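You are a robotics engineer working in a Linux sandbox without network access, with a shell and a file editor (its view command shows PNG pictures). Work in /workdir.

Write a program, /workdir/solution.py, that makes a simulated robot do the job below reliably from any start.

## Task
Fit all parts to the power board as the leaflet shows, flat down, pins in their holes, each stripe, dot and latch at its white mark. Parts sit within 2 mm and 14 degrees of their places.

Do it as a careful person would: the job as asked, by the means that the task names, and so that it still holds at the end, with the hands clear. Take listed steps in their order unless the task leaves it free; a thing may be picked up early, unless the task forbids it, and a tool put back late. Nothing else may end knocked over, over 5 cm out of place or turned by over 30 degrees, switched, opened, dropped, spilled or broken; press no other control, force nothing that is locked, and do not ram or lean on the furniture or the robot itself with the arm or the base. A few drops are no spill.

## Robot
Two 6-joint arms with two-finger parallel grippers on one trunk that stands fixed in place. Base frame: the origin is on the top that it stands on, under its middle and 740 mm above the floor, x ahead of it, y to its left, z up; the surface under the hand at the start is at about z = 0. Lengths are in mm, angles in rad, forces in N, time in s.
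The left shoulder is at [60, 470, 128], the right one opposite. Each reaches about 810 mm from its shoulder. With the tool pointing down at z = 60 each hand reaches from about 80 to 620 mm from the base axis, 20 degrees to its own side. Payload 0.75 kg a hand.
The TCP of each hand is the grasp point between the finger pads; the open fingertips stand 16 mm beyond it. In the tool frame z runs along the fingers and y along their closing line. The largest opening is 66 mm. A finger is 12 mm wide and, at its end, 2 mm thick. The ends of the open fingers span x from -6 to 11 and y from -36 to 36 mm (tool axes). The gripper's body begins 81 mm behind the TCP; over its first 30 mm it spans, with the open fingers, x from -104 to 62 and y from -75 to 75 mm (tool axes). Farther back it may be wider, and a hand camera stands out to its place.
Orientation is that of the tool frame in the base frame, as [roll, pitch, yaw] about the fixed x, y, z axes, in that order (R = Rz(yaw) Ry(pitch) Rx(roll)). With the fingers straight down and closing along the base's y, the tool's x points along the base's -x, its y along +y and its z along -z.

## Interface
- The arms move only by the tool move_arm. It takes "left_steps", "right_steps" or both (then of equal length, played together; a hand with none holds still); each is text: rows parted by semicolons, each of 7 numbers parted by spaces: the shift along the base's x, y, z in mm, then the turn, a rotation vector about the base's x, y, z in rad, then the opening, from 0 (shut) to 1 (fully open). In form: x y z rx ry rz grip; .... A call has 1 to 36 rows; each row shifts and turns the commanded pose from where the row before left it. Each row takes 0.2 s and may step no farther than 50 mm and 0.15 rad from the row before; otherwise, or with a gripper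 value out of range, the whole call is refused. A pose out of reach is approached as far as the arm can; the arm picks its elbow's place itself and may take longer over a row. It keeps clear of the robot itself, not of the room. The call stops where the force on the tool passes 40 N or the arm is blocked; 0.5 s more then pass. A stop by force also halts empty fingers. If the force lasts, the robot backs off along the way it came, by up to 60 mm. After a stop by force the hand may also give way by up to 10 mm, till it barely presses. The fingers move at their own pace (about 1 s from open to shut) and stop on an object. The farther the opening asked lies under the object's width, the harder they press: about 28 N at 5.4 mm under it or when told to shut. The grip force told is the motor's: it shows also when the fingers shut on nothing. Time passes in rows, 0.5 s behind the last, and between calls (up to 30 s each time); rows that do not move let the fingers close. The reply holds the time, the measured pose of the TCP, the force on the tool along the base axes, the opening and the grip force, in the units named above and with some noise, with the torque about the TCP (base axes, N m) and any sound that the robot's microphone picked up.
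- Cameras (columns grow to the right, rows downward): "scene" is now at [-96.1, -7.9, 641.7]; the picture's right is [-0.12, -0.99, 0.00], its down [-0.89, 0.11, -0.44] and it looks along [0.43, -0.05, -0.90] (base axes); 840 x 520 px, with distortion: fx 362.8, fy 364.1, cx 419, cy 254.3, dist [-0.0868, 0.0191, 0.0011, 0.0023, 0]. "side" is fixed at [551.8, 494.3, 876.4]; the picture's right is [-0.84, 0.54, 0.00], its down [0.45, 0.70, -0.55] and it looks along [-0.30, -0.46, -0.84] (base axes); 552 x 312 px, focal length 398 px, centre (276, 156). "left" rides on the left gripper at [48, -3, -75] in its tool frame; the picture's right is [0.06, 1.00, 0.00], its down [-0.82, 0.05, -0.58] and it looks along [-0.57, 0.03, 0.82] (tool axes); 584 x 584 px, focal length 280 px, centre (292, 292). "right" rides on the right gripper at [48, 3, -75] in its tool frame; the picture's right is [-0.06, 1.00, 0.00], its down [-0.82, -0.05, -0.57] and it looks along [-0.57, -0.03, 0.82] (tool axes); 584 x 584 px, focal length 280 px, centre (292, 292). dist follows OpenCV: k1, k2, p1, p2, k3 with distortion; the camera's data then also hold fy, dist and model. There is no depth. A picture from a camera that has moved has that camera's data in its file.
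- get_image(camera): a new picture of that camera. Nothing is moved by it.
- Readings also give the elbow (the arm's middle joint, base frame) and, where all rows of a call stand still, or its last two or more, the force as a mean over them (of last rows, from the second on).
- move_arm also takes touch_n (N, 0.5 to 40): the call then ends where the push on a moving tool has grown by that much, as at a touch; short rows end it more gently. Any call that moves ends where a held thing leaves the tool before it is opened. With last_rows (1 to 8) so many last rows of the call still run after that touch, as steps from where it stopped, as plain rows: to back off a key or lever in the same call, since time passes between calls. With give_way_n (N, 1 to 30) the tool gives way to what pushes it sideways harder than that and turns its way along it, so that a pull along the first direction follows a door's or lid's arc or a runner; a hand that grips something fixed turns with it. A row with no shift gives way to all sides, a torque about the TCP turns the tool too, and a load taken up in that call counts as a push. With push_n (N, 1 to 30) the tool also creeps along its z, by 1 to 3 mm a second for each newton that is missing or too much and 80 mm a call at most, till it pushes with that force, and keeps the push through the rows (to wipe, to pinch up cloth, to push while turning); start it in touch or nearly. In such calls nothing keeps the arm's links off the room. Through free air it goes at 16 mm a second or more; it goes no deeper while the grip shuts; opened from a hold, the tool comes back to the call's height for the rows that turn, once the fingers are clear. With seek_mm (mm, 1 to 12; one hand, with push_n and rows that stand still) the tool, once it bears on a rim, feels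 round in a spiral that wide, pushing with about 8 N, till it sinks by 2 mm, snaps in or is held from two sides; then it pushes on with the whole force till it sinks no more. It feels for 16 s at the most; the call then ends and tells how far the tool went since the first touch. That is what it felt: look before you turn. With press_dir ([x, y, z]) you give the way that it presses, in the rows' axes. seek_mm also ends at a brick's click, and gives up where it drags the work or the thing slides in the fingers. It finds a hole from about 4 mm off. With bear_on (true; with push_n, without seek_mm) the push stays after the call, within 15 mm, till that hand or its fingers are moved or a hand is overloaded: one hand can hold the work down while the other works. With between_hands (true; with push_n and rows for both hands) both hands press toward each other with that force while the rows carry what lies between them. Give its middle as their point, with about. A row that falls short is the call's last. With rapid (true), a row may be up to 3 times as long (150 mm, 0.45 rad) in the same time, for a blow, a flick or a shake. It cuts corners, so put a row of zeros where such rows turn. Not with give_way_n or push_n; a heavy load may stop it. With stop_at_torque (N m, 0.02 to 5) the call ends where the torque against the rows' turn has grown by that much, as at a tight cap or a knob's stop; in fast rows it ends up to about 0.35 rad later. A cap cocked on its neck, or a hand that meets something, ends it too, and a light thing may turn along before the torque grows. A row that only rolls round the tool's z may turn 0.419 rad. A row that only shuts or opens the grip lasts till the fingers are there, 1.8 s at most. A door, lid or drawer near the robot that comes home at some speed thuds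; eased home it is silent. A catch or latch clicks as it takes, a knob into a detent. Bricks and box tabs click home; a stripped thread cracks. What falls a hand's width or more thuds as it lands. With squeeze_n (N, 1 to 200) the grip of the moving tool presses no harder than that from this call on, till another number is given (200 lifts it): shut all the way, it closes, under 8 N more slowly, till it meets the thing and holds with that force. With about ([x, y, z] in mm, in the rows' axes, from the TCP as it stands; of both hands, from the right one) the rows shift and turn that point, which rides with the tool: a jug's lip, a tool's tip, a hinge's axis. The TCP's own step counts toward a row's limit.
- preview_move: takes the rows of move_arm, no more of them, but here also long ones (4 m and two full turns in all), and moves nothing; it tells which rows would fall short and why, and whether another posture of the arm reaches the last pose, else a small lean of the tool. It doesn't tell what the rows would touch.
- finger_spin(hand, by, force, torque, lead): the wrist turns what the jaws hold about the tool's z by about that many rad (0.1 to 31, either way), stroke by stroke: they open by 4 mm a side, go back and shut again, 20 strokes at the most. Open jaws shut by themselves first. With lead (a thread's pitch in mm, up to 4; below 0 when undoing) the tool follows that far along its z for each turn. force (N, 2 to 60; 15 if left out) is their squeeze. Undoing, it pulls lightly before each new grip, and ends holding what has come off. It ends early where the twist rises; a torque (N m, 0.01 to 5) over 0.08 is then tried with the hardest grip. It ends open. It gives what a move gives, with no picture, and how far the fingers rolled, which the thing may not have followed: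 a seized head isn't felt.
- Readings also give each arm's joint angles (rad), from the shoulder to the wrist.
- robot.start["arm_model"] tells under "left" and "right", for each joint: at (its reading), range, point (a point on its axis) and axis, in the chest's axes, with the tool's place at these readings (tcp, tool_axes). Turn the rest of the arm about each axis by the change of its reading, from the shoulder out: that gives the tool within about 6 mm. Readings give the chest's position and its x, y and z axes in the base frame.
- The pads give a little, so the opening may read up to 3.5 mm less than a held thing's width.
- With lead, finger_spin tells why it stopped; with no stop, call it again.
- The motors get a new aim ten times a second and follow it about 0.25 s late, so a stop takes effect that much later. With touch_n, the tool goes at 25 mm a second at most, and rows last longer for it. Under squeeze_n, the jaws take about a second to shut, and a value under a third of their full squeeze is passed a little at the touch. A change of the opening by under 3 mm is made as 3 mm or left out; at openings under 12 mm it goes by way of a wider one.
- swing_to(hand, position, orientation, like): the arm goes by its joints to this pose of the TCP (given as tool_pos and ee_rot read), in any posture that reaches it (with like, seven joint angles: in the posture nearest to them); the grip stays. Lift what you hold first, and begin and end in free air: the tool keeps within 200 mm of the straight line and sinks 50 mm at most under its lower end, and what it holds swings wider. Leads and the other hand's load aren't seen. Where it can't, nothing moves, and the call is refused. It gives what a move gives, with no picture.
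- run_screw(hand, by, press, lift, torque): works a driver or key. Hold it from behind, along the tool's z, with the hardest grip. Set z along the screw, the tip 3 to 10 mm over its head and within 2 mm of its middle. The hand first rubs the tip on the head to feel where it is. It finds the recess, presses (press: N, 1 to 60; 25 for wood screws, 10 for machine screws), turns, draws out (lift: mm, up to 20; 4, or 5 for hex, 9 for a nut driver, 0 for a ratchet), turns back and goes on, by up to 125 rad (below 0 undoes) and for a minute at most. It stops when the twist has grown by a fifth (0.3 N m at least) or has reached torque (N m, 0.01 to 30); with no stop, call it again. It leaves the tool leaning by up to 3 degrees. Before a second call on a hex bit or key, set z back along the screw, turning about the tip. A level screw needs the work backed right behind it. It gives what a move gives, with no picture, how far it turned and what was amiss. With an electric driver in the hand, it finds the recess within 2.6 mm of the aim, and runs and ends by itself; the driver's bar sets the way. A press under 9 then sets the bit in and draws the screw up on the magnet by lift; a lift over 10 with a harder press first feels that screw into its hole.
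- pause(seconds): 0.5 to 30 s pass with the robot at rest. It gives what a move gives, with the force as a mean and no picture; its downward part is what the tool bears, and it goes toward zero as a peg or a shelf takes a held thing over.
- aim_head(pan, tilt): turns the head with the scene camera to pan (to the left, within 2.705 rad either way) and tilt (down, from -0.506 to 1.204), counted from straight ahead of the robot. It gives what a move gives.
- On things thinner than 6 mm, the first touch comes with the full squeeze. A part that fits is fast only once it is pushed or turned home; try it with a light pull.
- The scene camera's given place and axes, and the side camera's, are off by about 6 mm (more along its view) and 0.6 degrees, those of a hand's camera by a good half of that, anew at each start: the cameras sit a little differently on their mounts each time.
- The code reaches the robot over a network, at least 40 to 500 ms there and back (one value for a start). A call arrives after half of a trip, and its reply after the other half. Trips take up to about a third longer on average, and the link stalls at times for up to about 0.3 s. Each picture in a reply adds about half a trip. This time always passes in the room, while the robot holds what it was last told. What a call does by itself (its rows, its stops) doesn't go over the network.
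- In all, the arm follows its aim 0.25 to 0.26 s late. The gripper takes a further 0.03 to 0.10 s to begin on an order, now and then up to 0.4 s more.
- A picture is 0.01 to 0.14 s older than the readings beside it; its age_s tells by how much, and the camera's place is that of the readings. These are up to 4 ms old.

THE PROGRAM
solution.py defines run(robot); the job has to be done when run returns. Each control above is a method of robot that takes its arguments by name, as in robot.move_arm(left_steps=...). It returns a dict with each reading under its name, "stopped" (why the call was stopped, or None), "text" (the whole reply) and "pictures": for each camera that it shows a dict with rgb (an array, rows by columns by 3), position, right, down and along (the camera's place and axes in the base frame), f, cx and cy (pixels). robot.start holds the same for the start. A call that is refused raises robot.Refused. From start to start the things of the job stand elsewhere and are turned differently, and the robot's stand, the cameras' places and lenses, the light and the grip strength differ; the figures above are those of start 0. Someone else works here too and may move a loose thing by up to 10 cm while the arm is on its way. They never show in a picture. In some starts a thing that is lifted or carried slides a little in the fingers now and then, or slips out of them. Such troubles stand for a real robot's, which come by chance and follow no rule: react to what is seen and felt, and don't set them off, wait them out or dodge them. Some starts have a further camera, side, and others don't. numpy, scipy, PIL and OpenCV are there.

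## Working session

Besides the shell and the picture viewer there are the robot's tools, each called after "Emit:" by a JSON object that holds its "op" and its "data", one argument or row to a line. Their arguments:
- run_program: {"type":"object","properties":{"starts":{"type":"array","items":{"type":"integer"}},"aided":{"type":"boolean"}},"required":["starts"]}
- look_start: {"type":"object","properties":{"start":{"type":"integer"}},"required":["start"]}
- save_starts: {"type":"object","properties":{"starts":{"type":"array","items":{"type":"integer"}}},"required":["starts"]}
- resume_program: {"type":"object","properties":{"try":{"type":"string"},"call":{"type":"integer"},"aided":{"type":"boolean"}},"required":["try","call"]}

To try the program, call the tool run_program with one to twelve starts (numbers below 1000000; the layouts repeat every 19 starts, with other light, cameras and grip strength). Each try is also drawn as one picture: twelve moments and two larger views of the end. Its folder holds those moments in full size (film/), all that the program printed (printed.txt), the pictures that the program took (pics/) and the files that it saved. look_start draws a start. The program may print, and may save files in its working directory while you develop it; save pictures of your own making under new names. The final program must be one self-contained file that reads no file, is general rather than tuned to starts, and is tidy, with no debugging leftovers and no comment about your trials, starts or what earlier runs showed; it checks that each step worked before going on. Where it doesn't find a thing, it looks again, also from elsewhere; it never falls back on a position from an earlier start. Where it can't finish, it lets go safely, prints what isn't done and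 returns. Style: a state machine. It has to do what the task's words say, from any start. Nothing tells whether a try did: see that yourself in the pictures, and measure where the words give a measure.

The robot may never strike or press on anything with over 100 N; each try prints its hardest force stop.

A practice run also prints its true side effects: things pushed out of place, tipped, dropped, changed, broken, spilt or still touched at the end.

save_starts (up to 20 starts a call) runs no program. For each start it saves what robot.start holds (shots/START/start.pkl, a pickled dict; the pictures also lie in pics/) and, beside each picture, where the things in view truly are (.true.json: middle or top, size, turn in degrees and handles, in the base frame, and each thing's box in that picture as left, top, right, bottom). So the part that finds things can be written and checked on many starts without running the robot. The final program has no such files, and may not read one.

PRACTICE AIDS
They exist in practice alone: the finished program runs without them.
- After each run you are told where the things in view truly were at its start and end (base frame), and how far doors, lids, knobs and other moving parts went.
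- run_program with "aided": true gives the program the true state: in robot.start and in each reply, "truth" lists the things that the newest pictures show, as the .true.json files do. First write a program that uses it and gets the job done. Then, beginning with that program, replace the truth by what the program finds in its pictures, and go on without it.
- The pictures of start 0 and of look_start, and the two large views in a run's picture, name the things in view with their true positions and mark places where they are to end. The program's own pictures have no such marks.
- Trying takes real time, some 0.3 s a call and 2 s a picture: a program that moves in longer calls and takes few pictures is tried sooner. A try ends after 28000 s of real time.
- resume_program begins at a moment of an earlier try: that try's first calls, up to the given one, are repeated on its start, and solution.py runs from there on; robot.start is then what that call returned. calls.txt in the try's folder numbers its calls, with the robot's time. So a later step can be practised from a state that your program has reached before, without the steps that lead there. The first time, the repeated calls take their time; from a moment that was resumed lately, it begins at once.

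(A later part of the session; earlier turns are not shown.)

View /workdir/tmp/a.png

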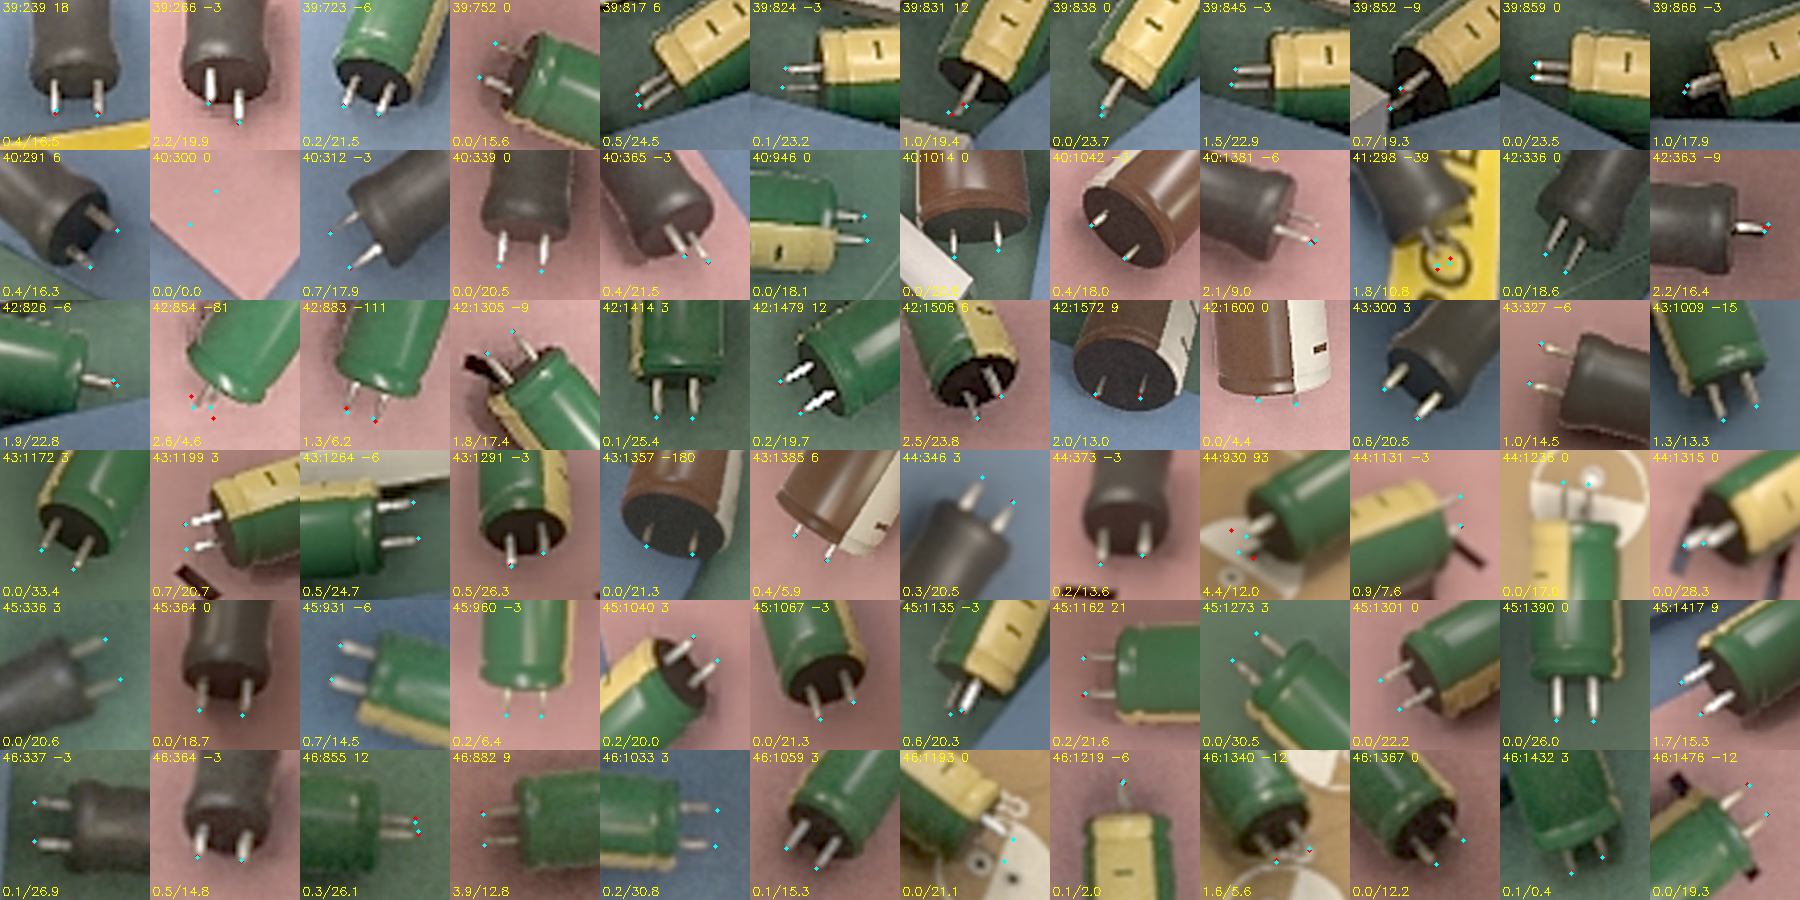

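```bash
cd /workdir; wc -l src/*.py; cat src/70_job.py
```

```text
    17 src/00_head.py
   175 src/10_geometry.py
   219 src/20_board.py
   250 src/30_parts.py
    53 src/35_colours.py
   332 src/40_vision.py
   145 src/45_room.py
   294 src/50_arm.py
   167 src/55_survey.py
   253 src/60_plan.py
   575 src/70_job.py
  2480 total


# ---------------------------------------------------------------- the job

# Doubts of a part's pose (mm, rad): one that rests, in the base's axes, and one that is held, in the tool's.
RESTING = (1.5, 1.5, 0.2, 0.01, 0.01, 0.05)
SEATED = (0.8, 0.8, 0.15, 0.005, 0.005, 0.02)
GRIPPED = (0.4, 1.0, 0.4, 0.02, 0.04, 0.02)
SLIPPED = (3.0, 1.0, 3.0, 0.05, 0.3, 0.05)
SLIPS = [(0, 0, 0), (0, 0, -0.2), (0, 0, 0.2), (-3, 0, 0), (3, 0, 0), (0, 3, 0), (0, 6, 0)]  # tool x, z; turn about y
SURVEY_SPOTS = [(120, 60), (130, 230), (120, 360), (-20, 370), (-160, 330), (-200, 200), (-190, 60)]


class Job:
    """The state machine. Each state is a method that does one step, checks it and gives the next state."""
    PATIENCE = 10  # setbacks over one place

    def __init__(self, robot):
        self.robot, self.rng, self.print = robot, np.random.default_rng(0), Print()
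        self.arms = [Arm(robot, name) for name in SIDES]
        self.room = self.arm = self.place = self.part = self.step = self.views = None
        self.hold = self.origin = None  # of a part that is held: its pose in the tool frame, and where it was taken
        self.glimpse = None  # how it looked when its pose in the fingers was last fixed
        self.misses = 0  # how often its pins did not drop in with this grip
        self.dropped = False  # whether it has left the fingers unasked
        self.shaken = False  # whether things may have moved since the last survey
        self.setbacks = collections.Counter()
        self.shunned = collections.defaultdict(list)  # for each kind, where a close look did not find it
        self.reviews = 0

    def run(self):
        state = self.prepare
        while state:
            note(state=state, job=self) #D
            try:
                state = state()
            except (Setback, self.robot.Refused) as setback:
                note('SETBACK', state.__name__, setback) #D
                self.setbacks[self.place] += 1
                state = self.recover if self.setbacks[self.place] < 2 * self.PATIENCE else self.finish

    # ------------------------------------------------------------ looking

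    def use(self, arm):
        """Makes this arm the one at work, and parks the other."""
        if self.arm not in (None, arm):
            self.arm.travel(self.room.blocks(), Arm.PARK)
        self.arm = arm

    def look_at(self, target, ranges, cost):
        """A view of the target from a posture that is free, easy and cheap by this cost of joints and eye."""
        arm, blocks = self.arm, self.room.blocks()
        wary = blocks + [slab(pose(), (2000, 2000), 35)]
        arm.grip = FULL_OPENING
        for count, stretch in ((700, 1.0), (4000, 1.2), (8000, 1.6)):
            q, eyes = arm.viewpoints(target, (ranges[0], stretch * ranges[1]), count)
            costs = arm.strain(q) + cost(np.nan_to_num(q), unit(eyes - target))
            for _ in range(5):
                k, _ = cheapest(costs, lambda some: np.where(arm.clearance(wary, q[some]) < AMPLE, np.inf, 0))
                if k is None:
                    break
                path = arm.route(blocks, q[k])
                if path is not None:
                    arm.move(path)
                    return arm.look()
                costs[k] = np.inf
        raise Setback('no view')

    def look_down_at(self, target):
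        return self.look_at(target, (250, 280), lambda q, up: 0.15 * abs(q - self.arm.q).max(1) + 8 * (1 - up[:, 2]))

    def look_round(self, part, count, views=()):
        """Close views of the part, each from another side and past the other parts."""
        views, target = list(views), part.middle

        def cost(q, up):
            alike = sum((up @ unit(view.pose[:3, 3] - target)).clip(0) ** 6 for view in views)
            return (0.2 * abs(q - self.arm.q).max(1) + 2.5 * alike + 8 * (0.75 - up[:, 2]).clip(0)
                    + 2 * self.room.hidden(part, up))

        while len(views) < count:
            views.append(self.look_at(target, (130, 160), cost))
        return views

    def sweep(self, arm):
        """Views from above of this arm's half of the work area."""
        self.use(arm)
        return [self.look_down_at(carry(self.room.station, (x, y * arm.side, 10))) for x, y in SURVEY_SPOTS]

    def seek_board(self, view):
        """The camera's pose over the board, which may be well off its guess, or None."""
        board, told = self.room.board, view.pose
        _, found, scale = self.print.search(view, board, 60, np.radians(np.arange(-9, 10, 3)), (0.88, 0.94, 1, 1.06, 1.13))
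        found[:3, 3] = told[:3, 3] + (found[:3, 3] - told[:3, 3]) / scale
        view.pose = board @ inv(found) @ told
        points, _ = self.print.register(view, board, (20, 0.1))
        camera, view.pose = inv(board) @ view.pose, told
        return camera if len(points) > 25 else None

    def track_board(self, view, near, reaches):
        """Corrects the board's pose by its print round this point; tells whether the print was seen."""
        for reach in reaches:
            board, count = self.print.track(view, self.room.board, near, reach)
            note(' board', count, gap(board @ inv(self.room.board) @ pose(p=near), pose(p=near))[[0, 1, 5]] * [1, 1, 57]) #D
            if count >= 3 + reach // 4:
                self.room.shift_board(board)
                return True
        return False

    def loose(self, kind):
        return [part for part in self.room.parts if part.shape.kind == kind and not part.place]

    def open_places(self):
        return [place for place in PLACES if all(part.place != place for part in self.room.parts)]

    def discover(self, chart, kind, count, *barred):
        known = [part.block for part in self.room.parts] + self.room.fixtures() + self.shunned[kind] + list(barred)
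        found = chart.find(shapes()[kind], count, known, self.rng)
        note('found', kind, [(p.shape.kind[:7], round(p.quality, 1), p.middle.round()) for p in found]) #D
        self.room.parts += found

    # ------------------------------------------------------------ states: getting to know the place

    def prepare(self):
        """Parks the arms, and finds the board and the station with the head's camera."""
        for arm in self.arms:
            arm.swing(Arm.PARK)
        self.arm = None
        for pan, tilt in ((0, 1.1), (0.3, 1.0), (-0.3, 1.0), (0, 0.85)):
            self.robot.aim_head(pan=pan, tilt=tilt)
            view = View(self.robot.get_image(camera='scene')['pictures']['scene'])
            score, board, _ = self.print.search(view, pose(p=(310, 0, BOARD_Z)), 180, np.radians(np.arange(0, 360, 4)))
            if score > 0.6:
                view.gain = balance([view], board)
                station, share = find_station([view], 2.0, np.radians(np.arange(-20, 21)))
                if share > 0.6:
                    self.room = Room(station, board)
                    return self.calibrate
        raise Setback('the board is not to be seen')

    def calibrate(self):
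        """Learns where the hands truly are from their views of the board, and surveys the parts."""
        sightings, views = [], {}
        for arm in self.arms:
            self.use(arm)
            mine = []

            def cost(q, up):
                apart = lengths((q[:, None] - [view.q for view in mine + [arm]]) * [2, 1, 1, 1, 1, 0.6]).min(1)
                return 0.5 * abs(q - arm.q).max(1) - apart.clip(0, 1.2) * bool(mine) + 3 * (0.75 - up[:, 2]).clip(0)

            for _ in range(14):
                target = carry(self.room.board, self.rng.uniform(-1, 1, 3) * (50, 30, 0))
                view = self.look_at(target, (230, 270) if len(mine) < 2 else (170, 240), cost)
                camera = self.seek_board(view)
                if camera is not None:
                    mine.append(view)
                    sightings.append((arm, view.q, camera))
                    self.room.board, misses = calibrate(self.arms, sightings, self.room.board)
                    if (misses[-len(mine):] < 3 + 2 * self.setbacks[None]).sum() >= 8:
                        break
            else:
                raise Setback('the arm could not be measured')
            note('calibrated', arm.name, misses.round(1)) #D
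            arm.gain = balance(mine, self.room.board)
            views[arm] = mine + self.sweep(arm)
        for arm, view in ((arm, view) for arm in views for view in views[arm]):
            view.tool, view.gain = arm.tool_at(view.q), arm.gain
            view.pose = view.tool @ arm.mount
        self.views = sum(views.values(), [])
        self.print.learn(self.views, self.room.board)
        self.room.bench = self.room.station = self.station_in(self.views)
        return self.survey

    def station_in(self, views):
        return find_station(views, 1.0, yaw_of(self.room.station) + np.radians(np.arange(-6, 6.1, 0.25)))[0]

    def survey(self):
        """Finds the foams' slits in the views, and the parts that are not yet known."""
        views, self.views, self.shaken = self.views, None, False
        self.room.slits = [slit for side in SLITS for slit in find_slits(views, self.room.station, side)]
        chart = Chart(self.room, views)
        barred = [] if self.place else [Block(self.room.board, (*BOARD_HALF + 14, 60)), slab(pose(), (50, 900), 100, (-25, 0))]
        for kind in KINDS:
            lacking = sum(place.kind == kind for place in self.open_places()) - len(self.loose(kind))
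            if lacking > 0:
                self.discover(chart, kind, lacking, *barred)
        return self.choose

    def resurvey(self):
        """Looks over the whole work area again, for the mat, the board and the parts may have moved."""
        self.shaken = False
        self.views = [view for arm in sorted(self.arms, key=lambda arm: arm is not self.arm) for view in self.sweep(arm)]
        before = self.room.station #D
        self.room.shift_station(self.station_in(self.views))
        note('station moved', gap(self.room.station, before)[[0, 1, 5]] * [1, 1, 57]) #D
        middle = self.room.board[:3, 3]
        view = self.look_down_at(middle)
        self.views.append(view)
        if not self.track_board(view, middle, [12]):
            before = self.room.board
            self.room.shift_board(self.print.search(view, before, 120, np.radians(np.arange(-45, 46, 3)))[1])
            if not self.track_board(view, middle, [12]):
                self.room.shift_board(before)
        self.track_board(view, middle, [3])
        return self.survey

    # ------------------------------------------------------------ states: one part

    def choose(self):
        """Takes the next place of the leaflet, and the nearest part for it."""
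        places = [place for place in self.open_places() if self.setbacks[place] < self.PATIENCE]
        if not places:
            return self.review
        self.place = places[0]
        if self.shaken:
            return self.resurvey
        kind, seat = self.place.kind, (self.room.board @ self.place.pose)[:3, 3]
        doubtful = [part for part in self.room.parts if not part.named and {kind, part.shape.kind} <= set(ALIKE)]
        self.part = min(self.loose(kind) or doubtful, default=None,
                        key=lambda part: norm(part.middle - seat) - 300 * part.named)
        return self.examine if self.part else self.search

    def shun(self):
        """Keeps in mind that the part is not to be had at this spot."""
        self.shunned[self.part.shape.kind].append(Block(pose(p=self.part.middle), (8, 8, 40)))
        return self.search

    def search(self):
        """Looks for a part that is not where it was: round that spot first, then everywhere."""
        kind = self.place.kind
        if self.part:
            spot = self.part.middle
            self.room.parts.remove(self.part)
            self.part, before = None, len(self.loose(kind))
            views = [self.look_down_at(spot * (1, 1, 0) + shift) for shift in 60 * rz(np.arange(3) * 2.1)[:, :, 0]]
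            self.discover(Chart(self.room, views), kind, 1)
            if len(self.loose(kind)) > before:
                return self.choose
        else:
            self.shunned[kind].clear()
        self.setbacks[self.place] += 1
        self.room.parts = [part for part in self.room.parts
                           if part.named or part.quality > 1.6 + 0.4 * self.setbacks[self.place]]
        return self.resurvey

    def examine(self):
        """Finds from close by how the part lies."""
        part, shape = self.part, self.part.shape
        step = plan(self.room, self.arms, part, self.place, self.rng)
        self.use(step.arm if step.cost < np.inf else self.arms[int(part.middle[1] < 0)])
        views = self.look_round(part, 3)
        if norm(part.pose[:3, 3] - (self.room.board @ self.place.pose)[:3, 3]) < 10 and self.seated(part, self.place, views):
            part.place, part.named = self.place, True
            return self.choose
        floor = self.room.floor_round(part.middle)
        seen = identify(views, shape, part.middle, 12, floor, self.rng, [part.pose], rivals=not part.named)
        note('examined', seen.shape.kind, 'q %.1f tilt %.0f' % (seen.quality, np.degrees(np.arccos(seen.pose[2, 2]))), #D
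             seen.middle, 'moved', seen.middle - part.middle, '%.0f' % np.degrees(turned_by(shape, seen.pose, part.pose)), fit=(seen.shape.kind, seen.pose, 3)) #D
        agrees = norm(seen.middle - part.middle) < 2 and turned_by(shape, seen.pose, part.pose, spin=False) < 0.1
        if seen.quality < max(0.7, seen.shape.poor - agrees):
            self.setbacks[self.place] += 1
            return self.shun
        upright, part.spun = seen.pose[2, 2] > 0.8, True
        if seen.shape.blank and upright:
            slit = min(self.room.slits, key=lambda slit: slit.distance(seen.pose[:3, 3]))
            part.spun = slit.distance(seen.pose[:3, 3]) < 1.5
            seen.pose = pose(turn_onto(EZ, seen.pose[:3, 2]) @ slit.pose[:3, :3], seen.pose[:3, 3])
        part.shape, part.pose, part.quality, part.named, part.read = seen.shape, seen.pose, seen.quality, True, upright
        return self.grasp if part.shape.kind == self.place.kind else self.choose

    def grasp(self):
        """Takes the part, keeping it in sight on the way down."""
        part, shape = self.part, self.part.shape
        step = plan(self.room, self.arms, part, self.place, self.rng)
        if step.cost == np.inf:
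            raise Setback('no way to grip it')
        self.use(step.arm)
        arm, floor = self.arm, self.room.floor_round(part.middle)
        planned = moved(part.pose @ step.grip, -part.middle)
        note('plan', arm.name, 'cost %.1f' % step.cost, 'final' if step.final else 'rest %.0f' % step.end[2, 2], 'open %.1f' % step.opening, #D
< truncated lines 295-301 >
...rm.look()], shape, part.pose, RESTING, floor=floor)
            note(' sight q %.1f' % fit.quality, gap(fit.pose, part.pose) * [1, 1, 1, 57, 57, 57], fit=(shape.kind, fit.pose, 1)) #D
            if fit.quality > shape.poor - 0.7:
                part.pose = fit.pose
            return fit.quality

        def make_sure():
            if sight() < max(-1.5, shape.poor - 1 - 0.7 * self.setbacks[self.place]):
                self.room.failures.append(goal(0))
                raise Setback('it is not where it was')

        arm.grip = step.opening
        arm.travel(self.room.blocks(), arm.joints_for(goal(HOVER)))
        make_sure()
        arm.line(goal(16))
        make_sure()
        arm.lower(goal(0))
        miss = gap(arm.tool, goal(0))
        note(' arrived', miss[:3] @ arm.tool[:3, :3], miss[3:] * 57, 'dz %.1f' % miss[2], arm.reply[arm.name + '_wrist_force']) #D
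        sight()
        if miss[2] > 3.5:
            self.room.failures.append(goal(0))
            raise Setback('the fingers did not get down')
        hold = inv(arm.tool) @ part.pose
        arm.set_grip(0)
        self.hold, self.origin, self.glimpse, self.misses = squared(shape, hold), part.pose, None, 0
        note(' shut %.1f of %.1f' % (arm.opening, width_in(shape, inv(self.hold))), arm.reply[arm.name + '_grip_force']) #D
        if not self.holding():
            self.room.failures.append(goal(0))
            raise Setback('the fingers shut on nothing')
        return self.draw_out

    def draw_out(self):
        """Raises the part a little. Where the foam clings to it, a pull too light to lift the mat works it free."""
        arm, start, clings = self.arm, self.arm.tool[2, 3], False
        arm.line(moved(arm.tool, 7 * EZ))
        for _ in range(120):
            clings = clings or arm.force[2] < -9.5
            if clings:
                self.shaken = True
                arm.rest(15)
            note(' draw %.1f' % (arm.tool[2, 3] - start), arm.force, arm.opening) #D
            if not self.holding():
                raise Setback('it slipped out')
            if arm.tool[2, 3] - start > (8 if clings else 4.5) and arm.force[2] > -7.5:
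                arm.feel()
                return self.lift
            step = (0.4 * (12 * EZ + arm.force)).clip((-1, -1, -5), (1, 1, 5)) if clings else 3 * EZ
            arm.play([np.r_[step, 0, 0, 0]])
        arm.set_grip(arm.opening + PICK_ROOM)
        self.hold = None
        raise Setback('it is stuck')

    def lift(self):
        """Lifts the part, and sees how it sits in the fingers."""
        self.arm.line(moved(self.arm.tool, (self.origin[2, 3] + HOVER - self.part.pose[2, 3]) * EZ))
        self.see_hold(self.arm.look())
        return self.carry

    def holding(self):
        """Whether the part is still between the fingers; if so, the room is told where it is."""
        if self.hold is not None and self.arm.opening < 5:
            self.hold, self.dropped = None, True
        if self.hold is None:
            self.arm.load = np.zeros((0, 3))
        else:
            self.arm.load, self.part.pose = carry(self.hold, self.part.shape.hull), self.arm.tool @ self.hold
        return self.hold is not None

    def see_hold(self, view):
        """Corrects by a view how the part sits in the fingers; gives how it seems to sit now."""
        if not self.holding():
            raise Setback('it slipped out')
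        shape, tool, guess = self.part.shape, self.arm.tool, self.part.pose
        fit = follow([view], shape, guess, GRIPPED, tool[:3, :3], held=True)
        note(' hold q %.1f' % fit.quality, np.kron(np.eye(2), tool[:3, :3].T) @ gap(fit.pose @ pose(p=shape.middle), guess @ pose(p=shape.middle)) * [1, 1, 1, 57, 57, 57], 'open %.1f' % self.arm.opening, fit=(shape.kind, fit.pose, 1)) #D
        if self.glimpse and self.glimpse.matches(view):
            return inv(tool) @ fit.pose
        guesses = [tool @ small((x, 0, z, 0, angle, 0)) @ self.hold for x, z, angle in SLIPS]
        other = max((follow([view], shape, T, SLIPPED, tool[:3, :3], held=True) for T in guesses),
                    key=lambda fit: fit.score)
        note('  slip? q %.1f' % other.quality, np.kron(np.eye(2), tool[:3, :3].T) @ gap(other.pose @ pose(p=shape.middle), guess @ pose(p=shape.middle)) * [1, 1, 1, 57, 57, 57], 'TAKEN' * int(other.quality > max(fit.quality + 0.5, min(shape.poor - 0.4, 1.3)))) #D
        if other.quality > max(fit.quality + 0.5, min(shape.poor - 0.4, 1.3)):
            fit = other
        if not self.glimpse or lengths(carry(fit.pose, shape.hull) - carry(guess, shape.hull)).mean() > 1.2:
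            self.hold = inv(tool) @ fit.pose
            self.holding()
        self.glimpse = Glimpse(view, carry(fit.pose, shape.hull))
        return inv(tool) @ fit.pose

    def carry(self):
        """Decides where the held part goes, and brings it over there."""
        arm, part = self.arm, self.part
        if self.misses >= 2:
            part.read, part.spun = False, part.spun and self.step.final
        self.step = Planner(self.room, self.arms, part, self.place, arm).first_step()
        note('carry', 'cost %.1f' % self.step.cost, 'final' if self.step.final else 'rest %.0f' % self.step.end[2, 2], self.step.end[:3, 3]) #D
        if self.step.cost == np.inf:
            self.room.failures.append(self.origin @ inv(self.hold))
            self.step.end = self.origin
        self.hover(self.step.end)
        if self.step.cost == np.inf:
            return self.set_down
        if self.step.final:
            return self.insert
        return self.stand if self.step.end[2, 2] > 0.9 and not part.shape.stands else self.set_down

    def hover(self, end):
        self.arm.travel(self.room.blocks(self.part), self.arm.joints_for(moved(end @ inv(self.hold), HOVER * EZ)))

    def let_go(self, room):
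        """Takes the push off the part, opens the fingers by this much and draws them clear."""
        arm, rise = self.arm, min((self.arm.force[2] - 3) / 2.2, 5)
        if rise > 0.5:
            arm.play([np.r_[0, 0, rise, 0, 0, 0]])
        if not self.holding():
            raise Setback('it slipped out')
        before = arm.tool
        arm.set_grip(width_in(self.part.shape, inv(self.hold)) + room)
        self.hold = None
        self.holding()
        arm.feel()
        note(' opened %.1f' % rise, gap(arm.tool, before)[:3], arm.force, arm.edge) #D
        for height in (12, HOVER):
            arm.line(moved(before, height * way_out(before)))
            note(' lifted', gap(arm.tool, moved(before, height * way_out(before))) * [1, 1, 1, 57, 57, 57]) #D

    def way_to(self, end, view):
        """The tool's pose at which the held part would be at end, and the part's way there."""
        hold = self.see_hold(view)
        note(' miss', gap(self.arm.tool @ hold, end) * [1, 1, 1, 57, 57, 57], self.arm.reply[self.arm.name + '_wrist_force']) #D
        return end @ inv(hold), gap(end, self.arm.tool @ hold)[:3]

    def set_down(self):
        """Rests the part on a floor, so that it can be taken another way."""
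        arm, end = self.arm, self.step.end
        arm.line(moved(self.way_to(end, arm.look())[0], 14 * EZ))
        drop = gap(self.way_to(end, arm.look())[0], arm.tool)[2] - 0.7
        arm.lower(moved(arm.tool, drop * EZ))
        note(' down', gap(arm.tool @ self.hold, end) * [1, 1, 1, 57, 57, 57], arm.reply[arm.name + '_wrist_force']) #D
        self.let_go(PICK_ROOM)
        self.setbacks[self.place] += 0.5
        return self.choose

    def feed(self, aim):
        """Sets the part's pins on their holes, slides them over these till they drop in, and pushes it home.

        Each further trial slides from another side, and twists a round part as well."""
        arm, shape, top = self.arm, self.part.shape, 3.0
        twists = np.multiply([0, 0, 1, -1, 0, 2, -2, 0], 0.28 if shape.blank else 0.17) if shape.round else np.zeros(5)
        for trial, twist in enumerate(twists):
            aside = 2.5 * bool(trial) * self.step.end[:3, :3] @ rz((trial - 1) * np.pi / 3) @ EY
            arm.line(moved(aim(twist)[0], 17 * EZ + 2 * aside))
            for height, share in ((8, 1.5), (2, 1)):
                arm.nudge(aim(twist)[1] + height * EZ + share * aside)
            arm.press(2)
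            way, lag = aim(twist)[1], np.zeros(3)
            top = max(top, -way[2])
            if -way[2] > min(top - 2.3, 3):
                shift, start = way + 2.2 * unit(way * (1, 1, 0)), arm.tool
                arm.press(1.5, shift)
                way, lag = aim(twist)[1], shift - gap(arm.tool, start)[:3]
            if -way[2] < min(top - 2.3, 3):
                note('in after', trial, 'top %.1f' % top, lag) #D
                return arm.play([np.r_[-0.15 * lag[:2], 0, 0, 0, 0]] * 4, push_n=7, press_dir=[0, 0, -1])
            arm.feel()
            arm.line(moved(arm.tool, 10 * EZ))
        self.room.failures.append(moved(arm.tool, -14 * EZ))
        self.misses += 1
        self.shaken |= not self.step.final
        raise Setback('the pins did not drop in')

    def stand(self):
        """Stands the part in a slit of the foam, so that it can be taken from above."""
        self.feed(lambda twist: self.way_to(self.step.end @ pose(rz(twist)), self.arm.look()))
        self.let_go(PICK_ROOM)
        self.setbacks[self.place] += 0.5
        return self.choose

    def insert(self):
        """Puts the part into its holes, by the print round them."""
        on_board, looks = inv(self.room.board) @ self.step.end, itertools.count()

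        def aim(twist):
            view, first = self.arm.look(), not next(looks)
            if not self.track_board(view, carry(self.room.board, on_board[:3, 3]), (3, 12)[:1 + first]) and first:
                self.room.failures.append(moved(self.arm.tool, -HOVER * EZ))
                self.misses, self.shaken = self.misses + 1, True
                raise Setback('the print is not to be seen')
            return self.way_to(self.room.board @ on_board @ pose(rz(twist)), view)

        self.feed(aim)
        self.let_go(BOARD_ROOM)
        return self.check

    def seated(self, part, place, views):
        """Whether the views show the part flat down at this place, the right way round."""
        shape, seat = part.shape, self.room.board @ place.pose
        if shape.two_way and seat[:3, 0] @ part.pose[:3, 0] < 0:
            seat = seat @ pose(rz(np.pi))
        best = locate(views, shape, carry(seat, shape.middle), 3, BOARD_Z, self.rng, [seat])
        tight = follow(views, shape, seat, SEATED, floor=BOARD_Z)
        reversed_ = best.pose[2, 2] > 0.9 and not shape.blank and turned_by(shape, best.pose, seat) > 0.6
        fit = tight if tight.quality > best.quality - 0.25 and not reversed_ else best
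        miss = gap(fit.pose @ pose(p=shape.middle), seat @ pose(p=shape.middle))
        note('CHECK', place.label, 'q %.1f tight %.1f' % (best.quality, tight.quality), miss * [1, 1, 1, 57, 57, 57], gap(best.pose @ pose(p=shape.middle), seat @ pose(p=shape.middle)) * [1, 1, 1, 57, 57, 57], fit=(shape.kind, fit.pose, len(views))) #D
        if fit.quality < shape.poor - 0.7:
            return False
        part.pose = fit.pose
        return norm(miss[:2]) < 1.8 and miss[2] < 1.8 and turned_by(shape, fit.pose, seat, not shape.blank) < 0.22

    def check(self):
        """Makes sure that the part sits as it should."""
        if not self.seated(self.part, self.place, self.look_round(self.part, 2, [self.arm.look()])):
            raise Setback('it does not sit right')
        self.part.place = self.place
        return self.choose

    # ------------------------------------------------------------ states: setbacks and the end

    def recover(self):
        """Gets the hand clear, and takes the work up again."""
        if self.room is None or not self.room.parts and self.place is None:
            return self.prepare
        arm = self.arm
        if arm.reply['stopped']:
            self.shaken = True
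            self.room.failures.append(arm.tool)
        arm.rest(0.5)
        arm.feel()
        if arm.clearance(self.room.blocks(*[self.part] * self.holding()), arm.q) < AMPLE:
            arm.line(moved(arm.tool, HOVER * way_out(arm.tool)))
        if self.holding():
            self.see_hold(arm.look())
            return self.carry
        if self.part in self.room.parts and not self.part.named:
            return self.shun
        dropped, self.dropped = self.dropped, False
        return self.search if dropped else self.choose

    def review(self):
        """Looks at all fitted parts once more, and gives the places that are still open another turn."""
        self.reviews += 1
        if self.reviews > 3:
            return self.finish
        views = []
        for part in sorted((part for part in self.room.parts if part.place), key=lambda part: part.middle[1]):
            plain = [view for view in views if norm(view.pose[:3, 3] - part.middle) < 190
                     and self.room.hidden(part, unit(view.pose[:3, 3] - part.middle)[None])[0] < 0.2]
            mine = self.look_round(part, 2, views_of(plain, part.middle, part.shape.radius, 3))
            views += [view for view in mine if view not in views]
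            if not self.seated(part, part.place, mine):
                part.place = None
        for place in self.open_places():
            self.setbacks[place] = min(self.setbacks[place], self.PATIENCE / 2)
        return self.choose if self.open_places() else self.finish

    def finish(self):
        """Puts back what is still held, parks the arm and tells what isn't done."""
        if self.arm and self.holding():
            with contextlib.suppress(Setback, self.robot.Refused):
                self.hover(self.origin)
            with contextlib.suppress(Setback, self.robot.Refused):
                self.arm.play([np.r_[-8 * EZ, 0, 0, 0]] * 36, touch_n=6)
            with contextlib.suppress(Setback, self.robot.Refused):
                self.let_go(PICK_ROOM)
        if self.arm:
            with contextlib.suppress(Setback, self.robot.Refused):
                self.arm.travel(self.room.blocks(), Arm.PARK)
        undone = [place.label for place in (self.open_places() if self.room else PLACES)]
        print('Not fitted: ' + ', '.join(undone) if undone else 'All parts are fitted.')


def squared(shape, hold):
    """How a part that lay so between the open fingers sits once they have shut on it."""
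    closing = hold[1, :3]
    if shape.round and abs(closing[2]) < 0.7:
        normal = unit(closing * (1, 1, 0))
    else:
        normal = np.sign(closing) * (abs(closing) == abs(closing).max())
    R = turn_onto(hold[:3, :3] @ normal, EY) @ hold[:3, :3]
    across = (shape.hull - shape.middle) @ R[1]
    middle = carry(hold, shape.middle) * (1, 0, 1) - EY * (across.max() + across.min()) / 2
    return pose(R, middle - R @ shape.middle)


def run(robot):
    Job(robot).run()
```

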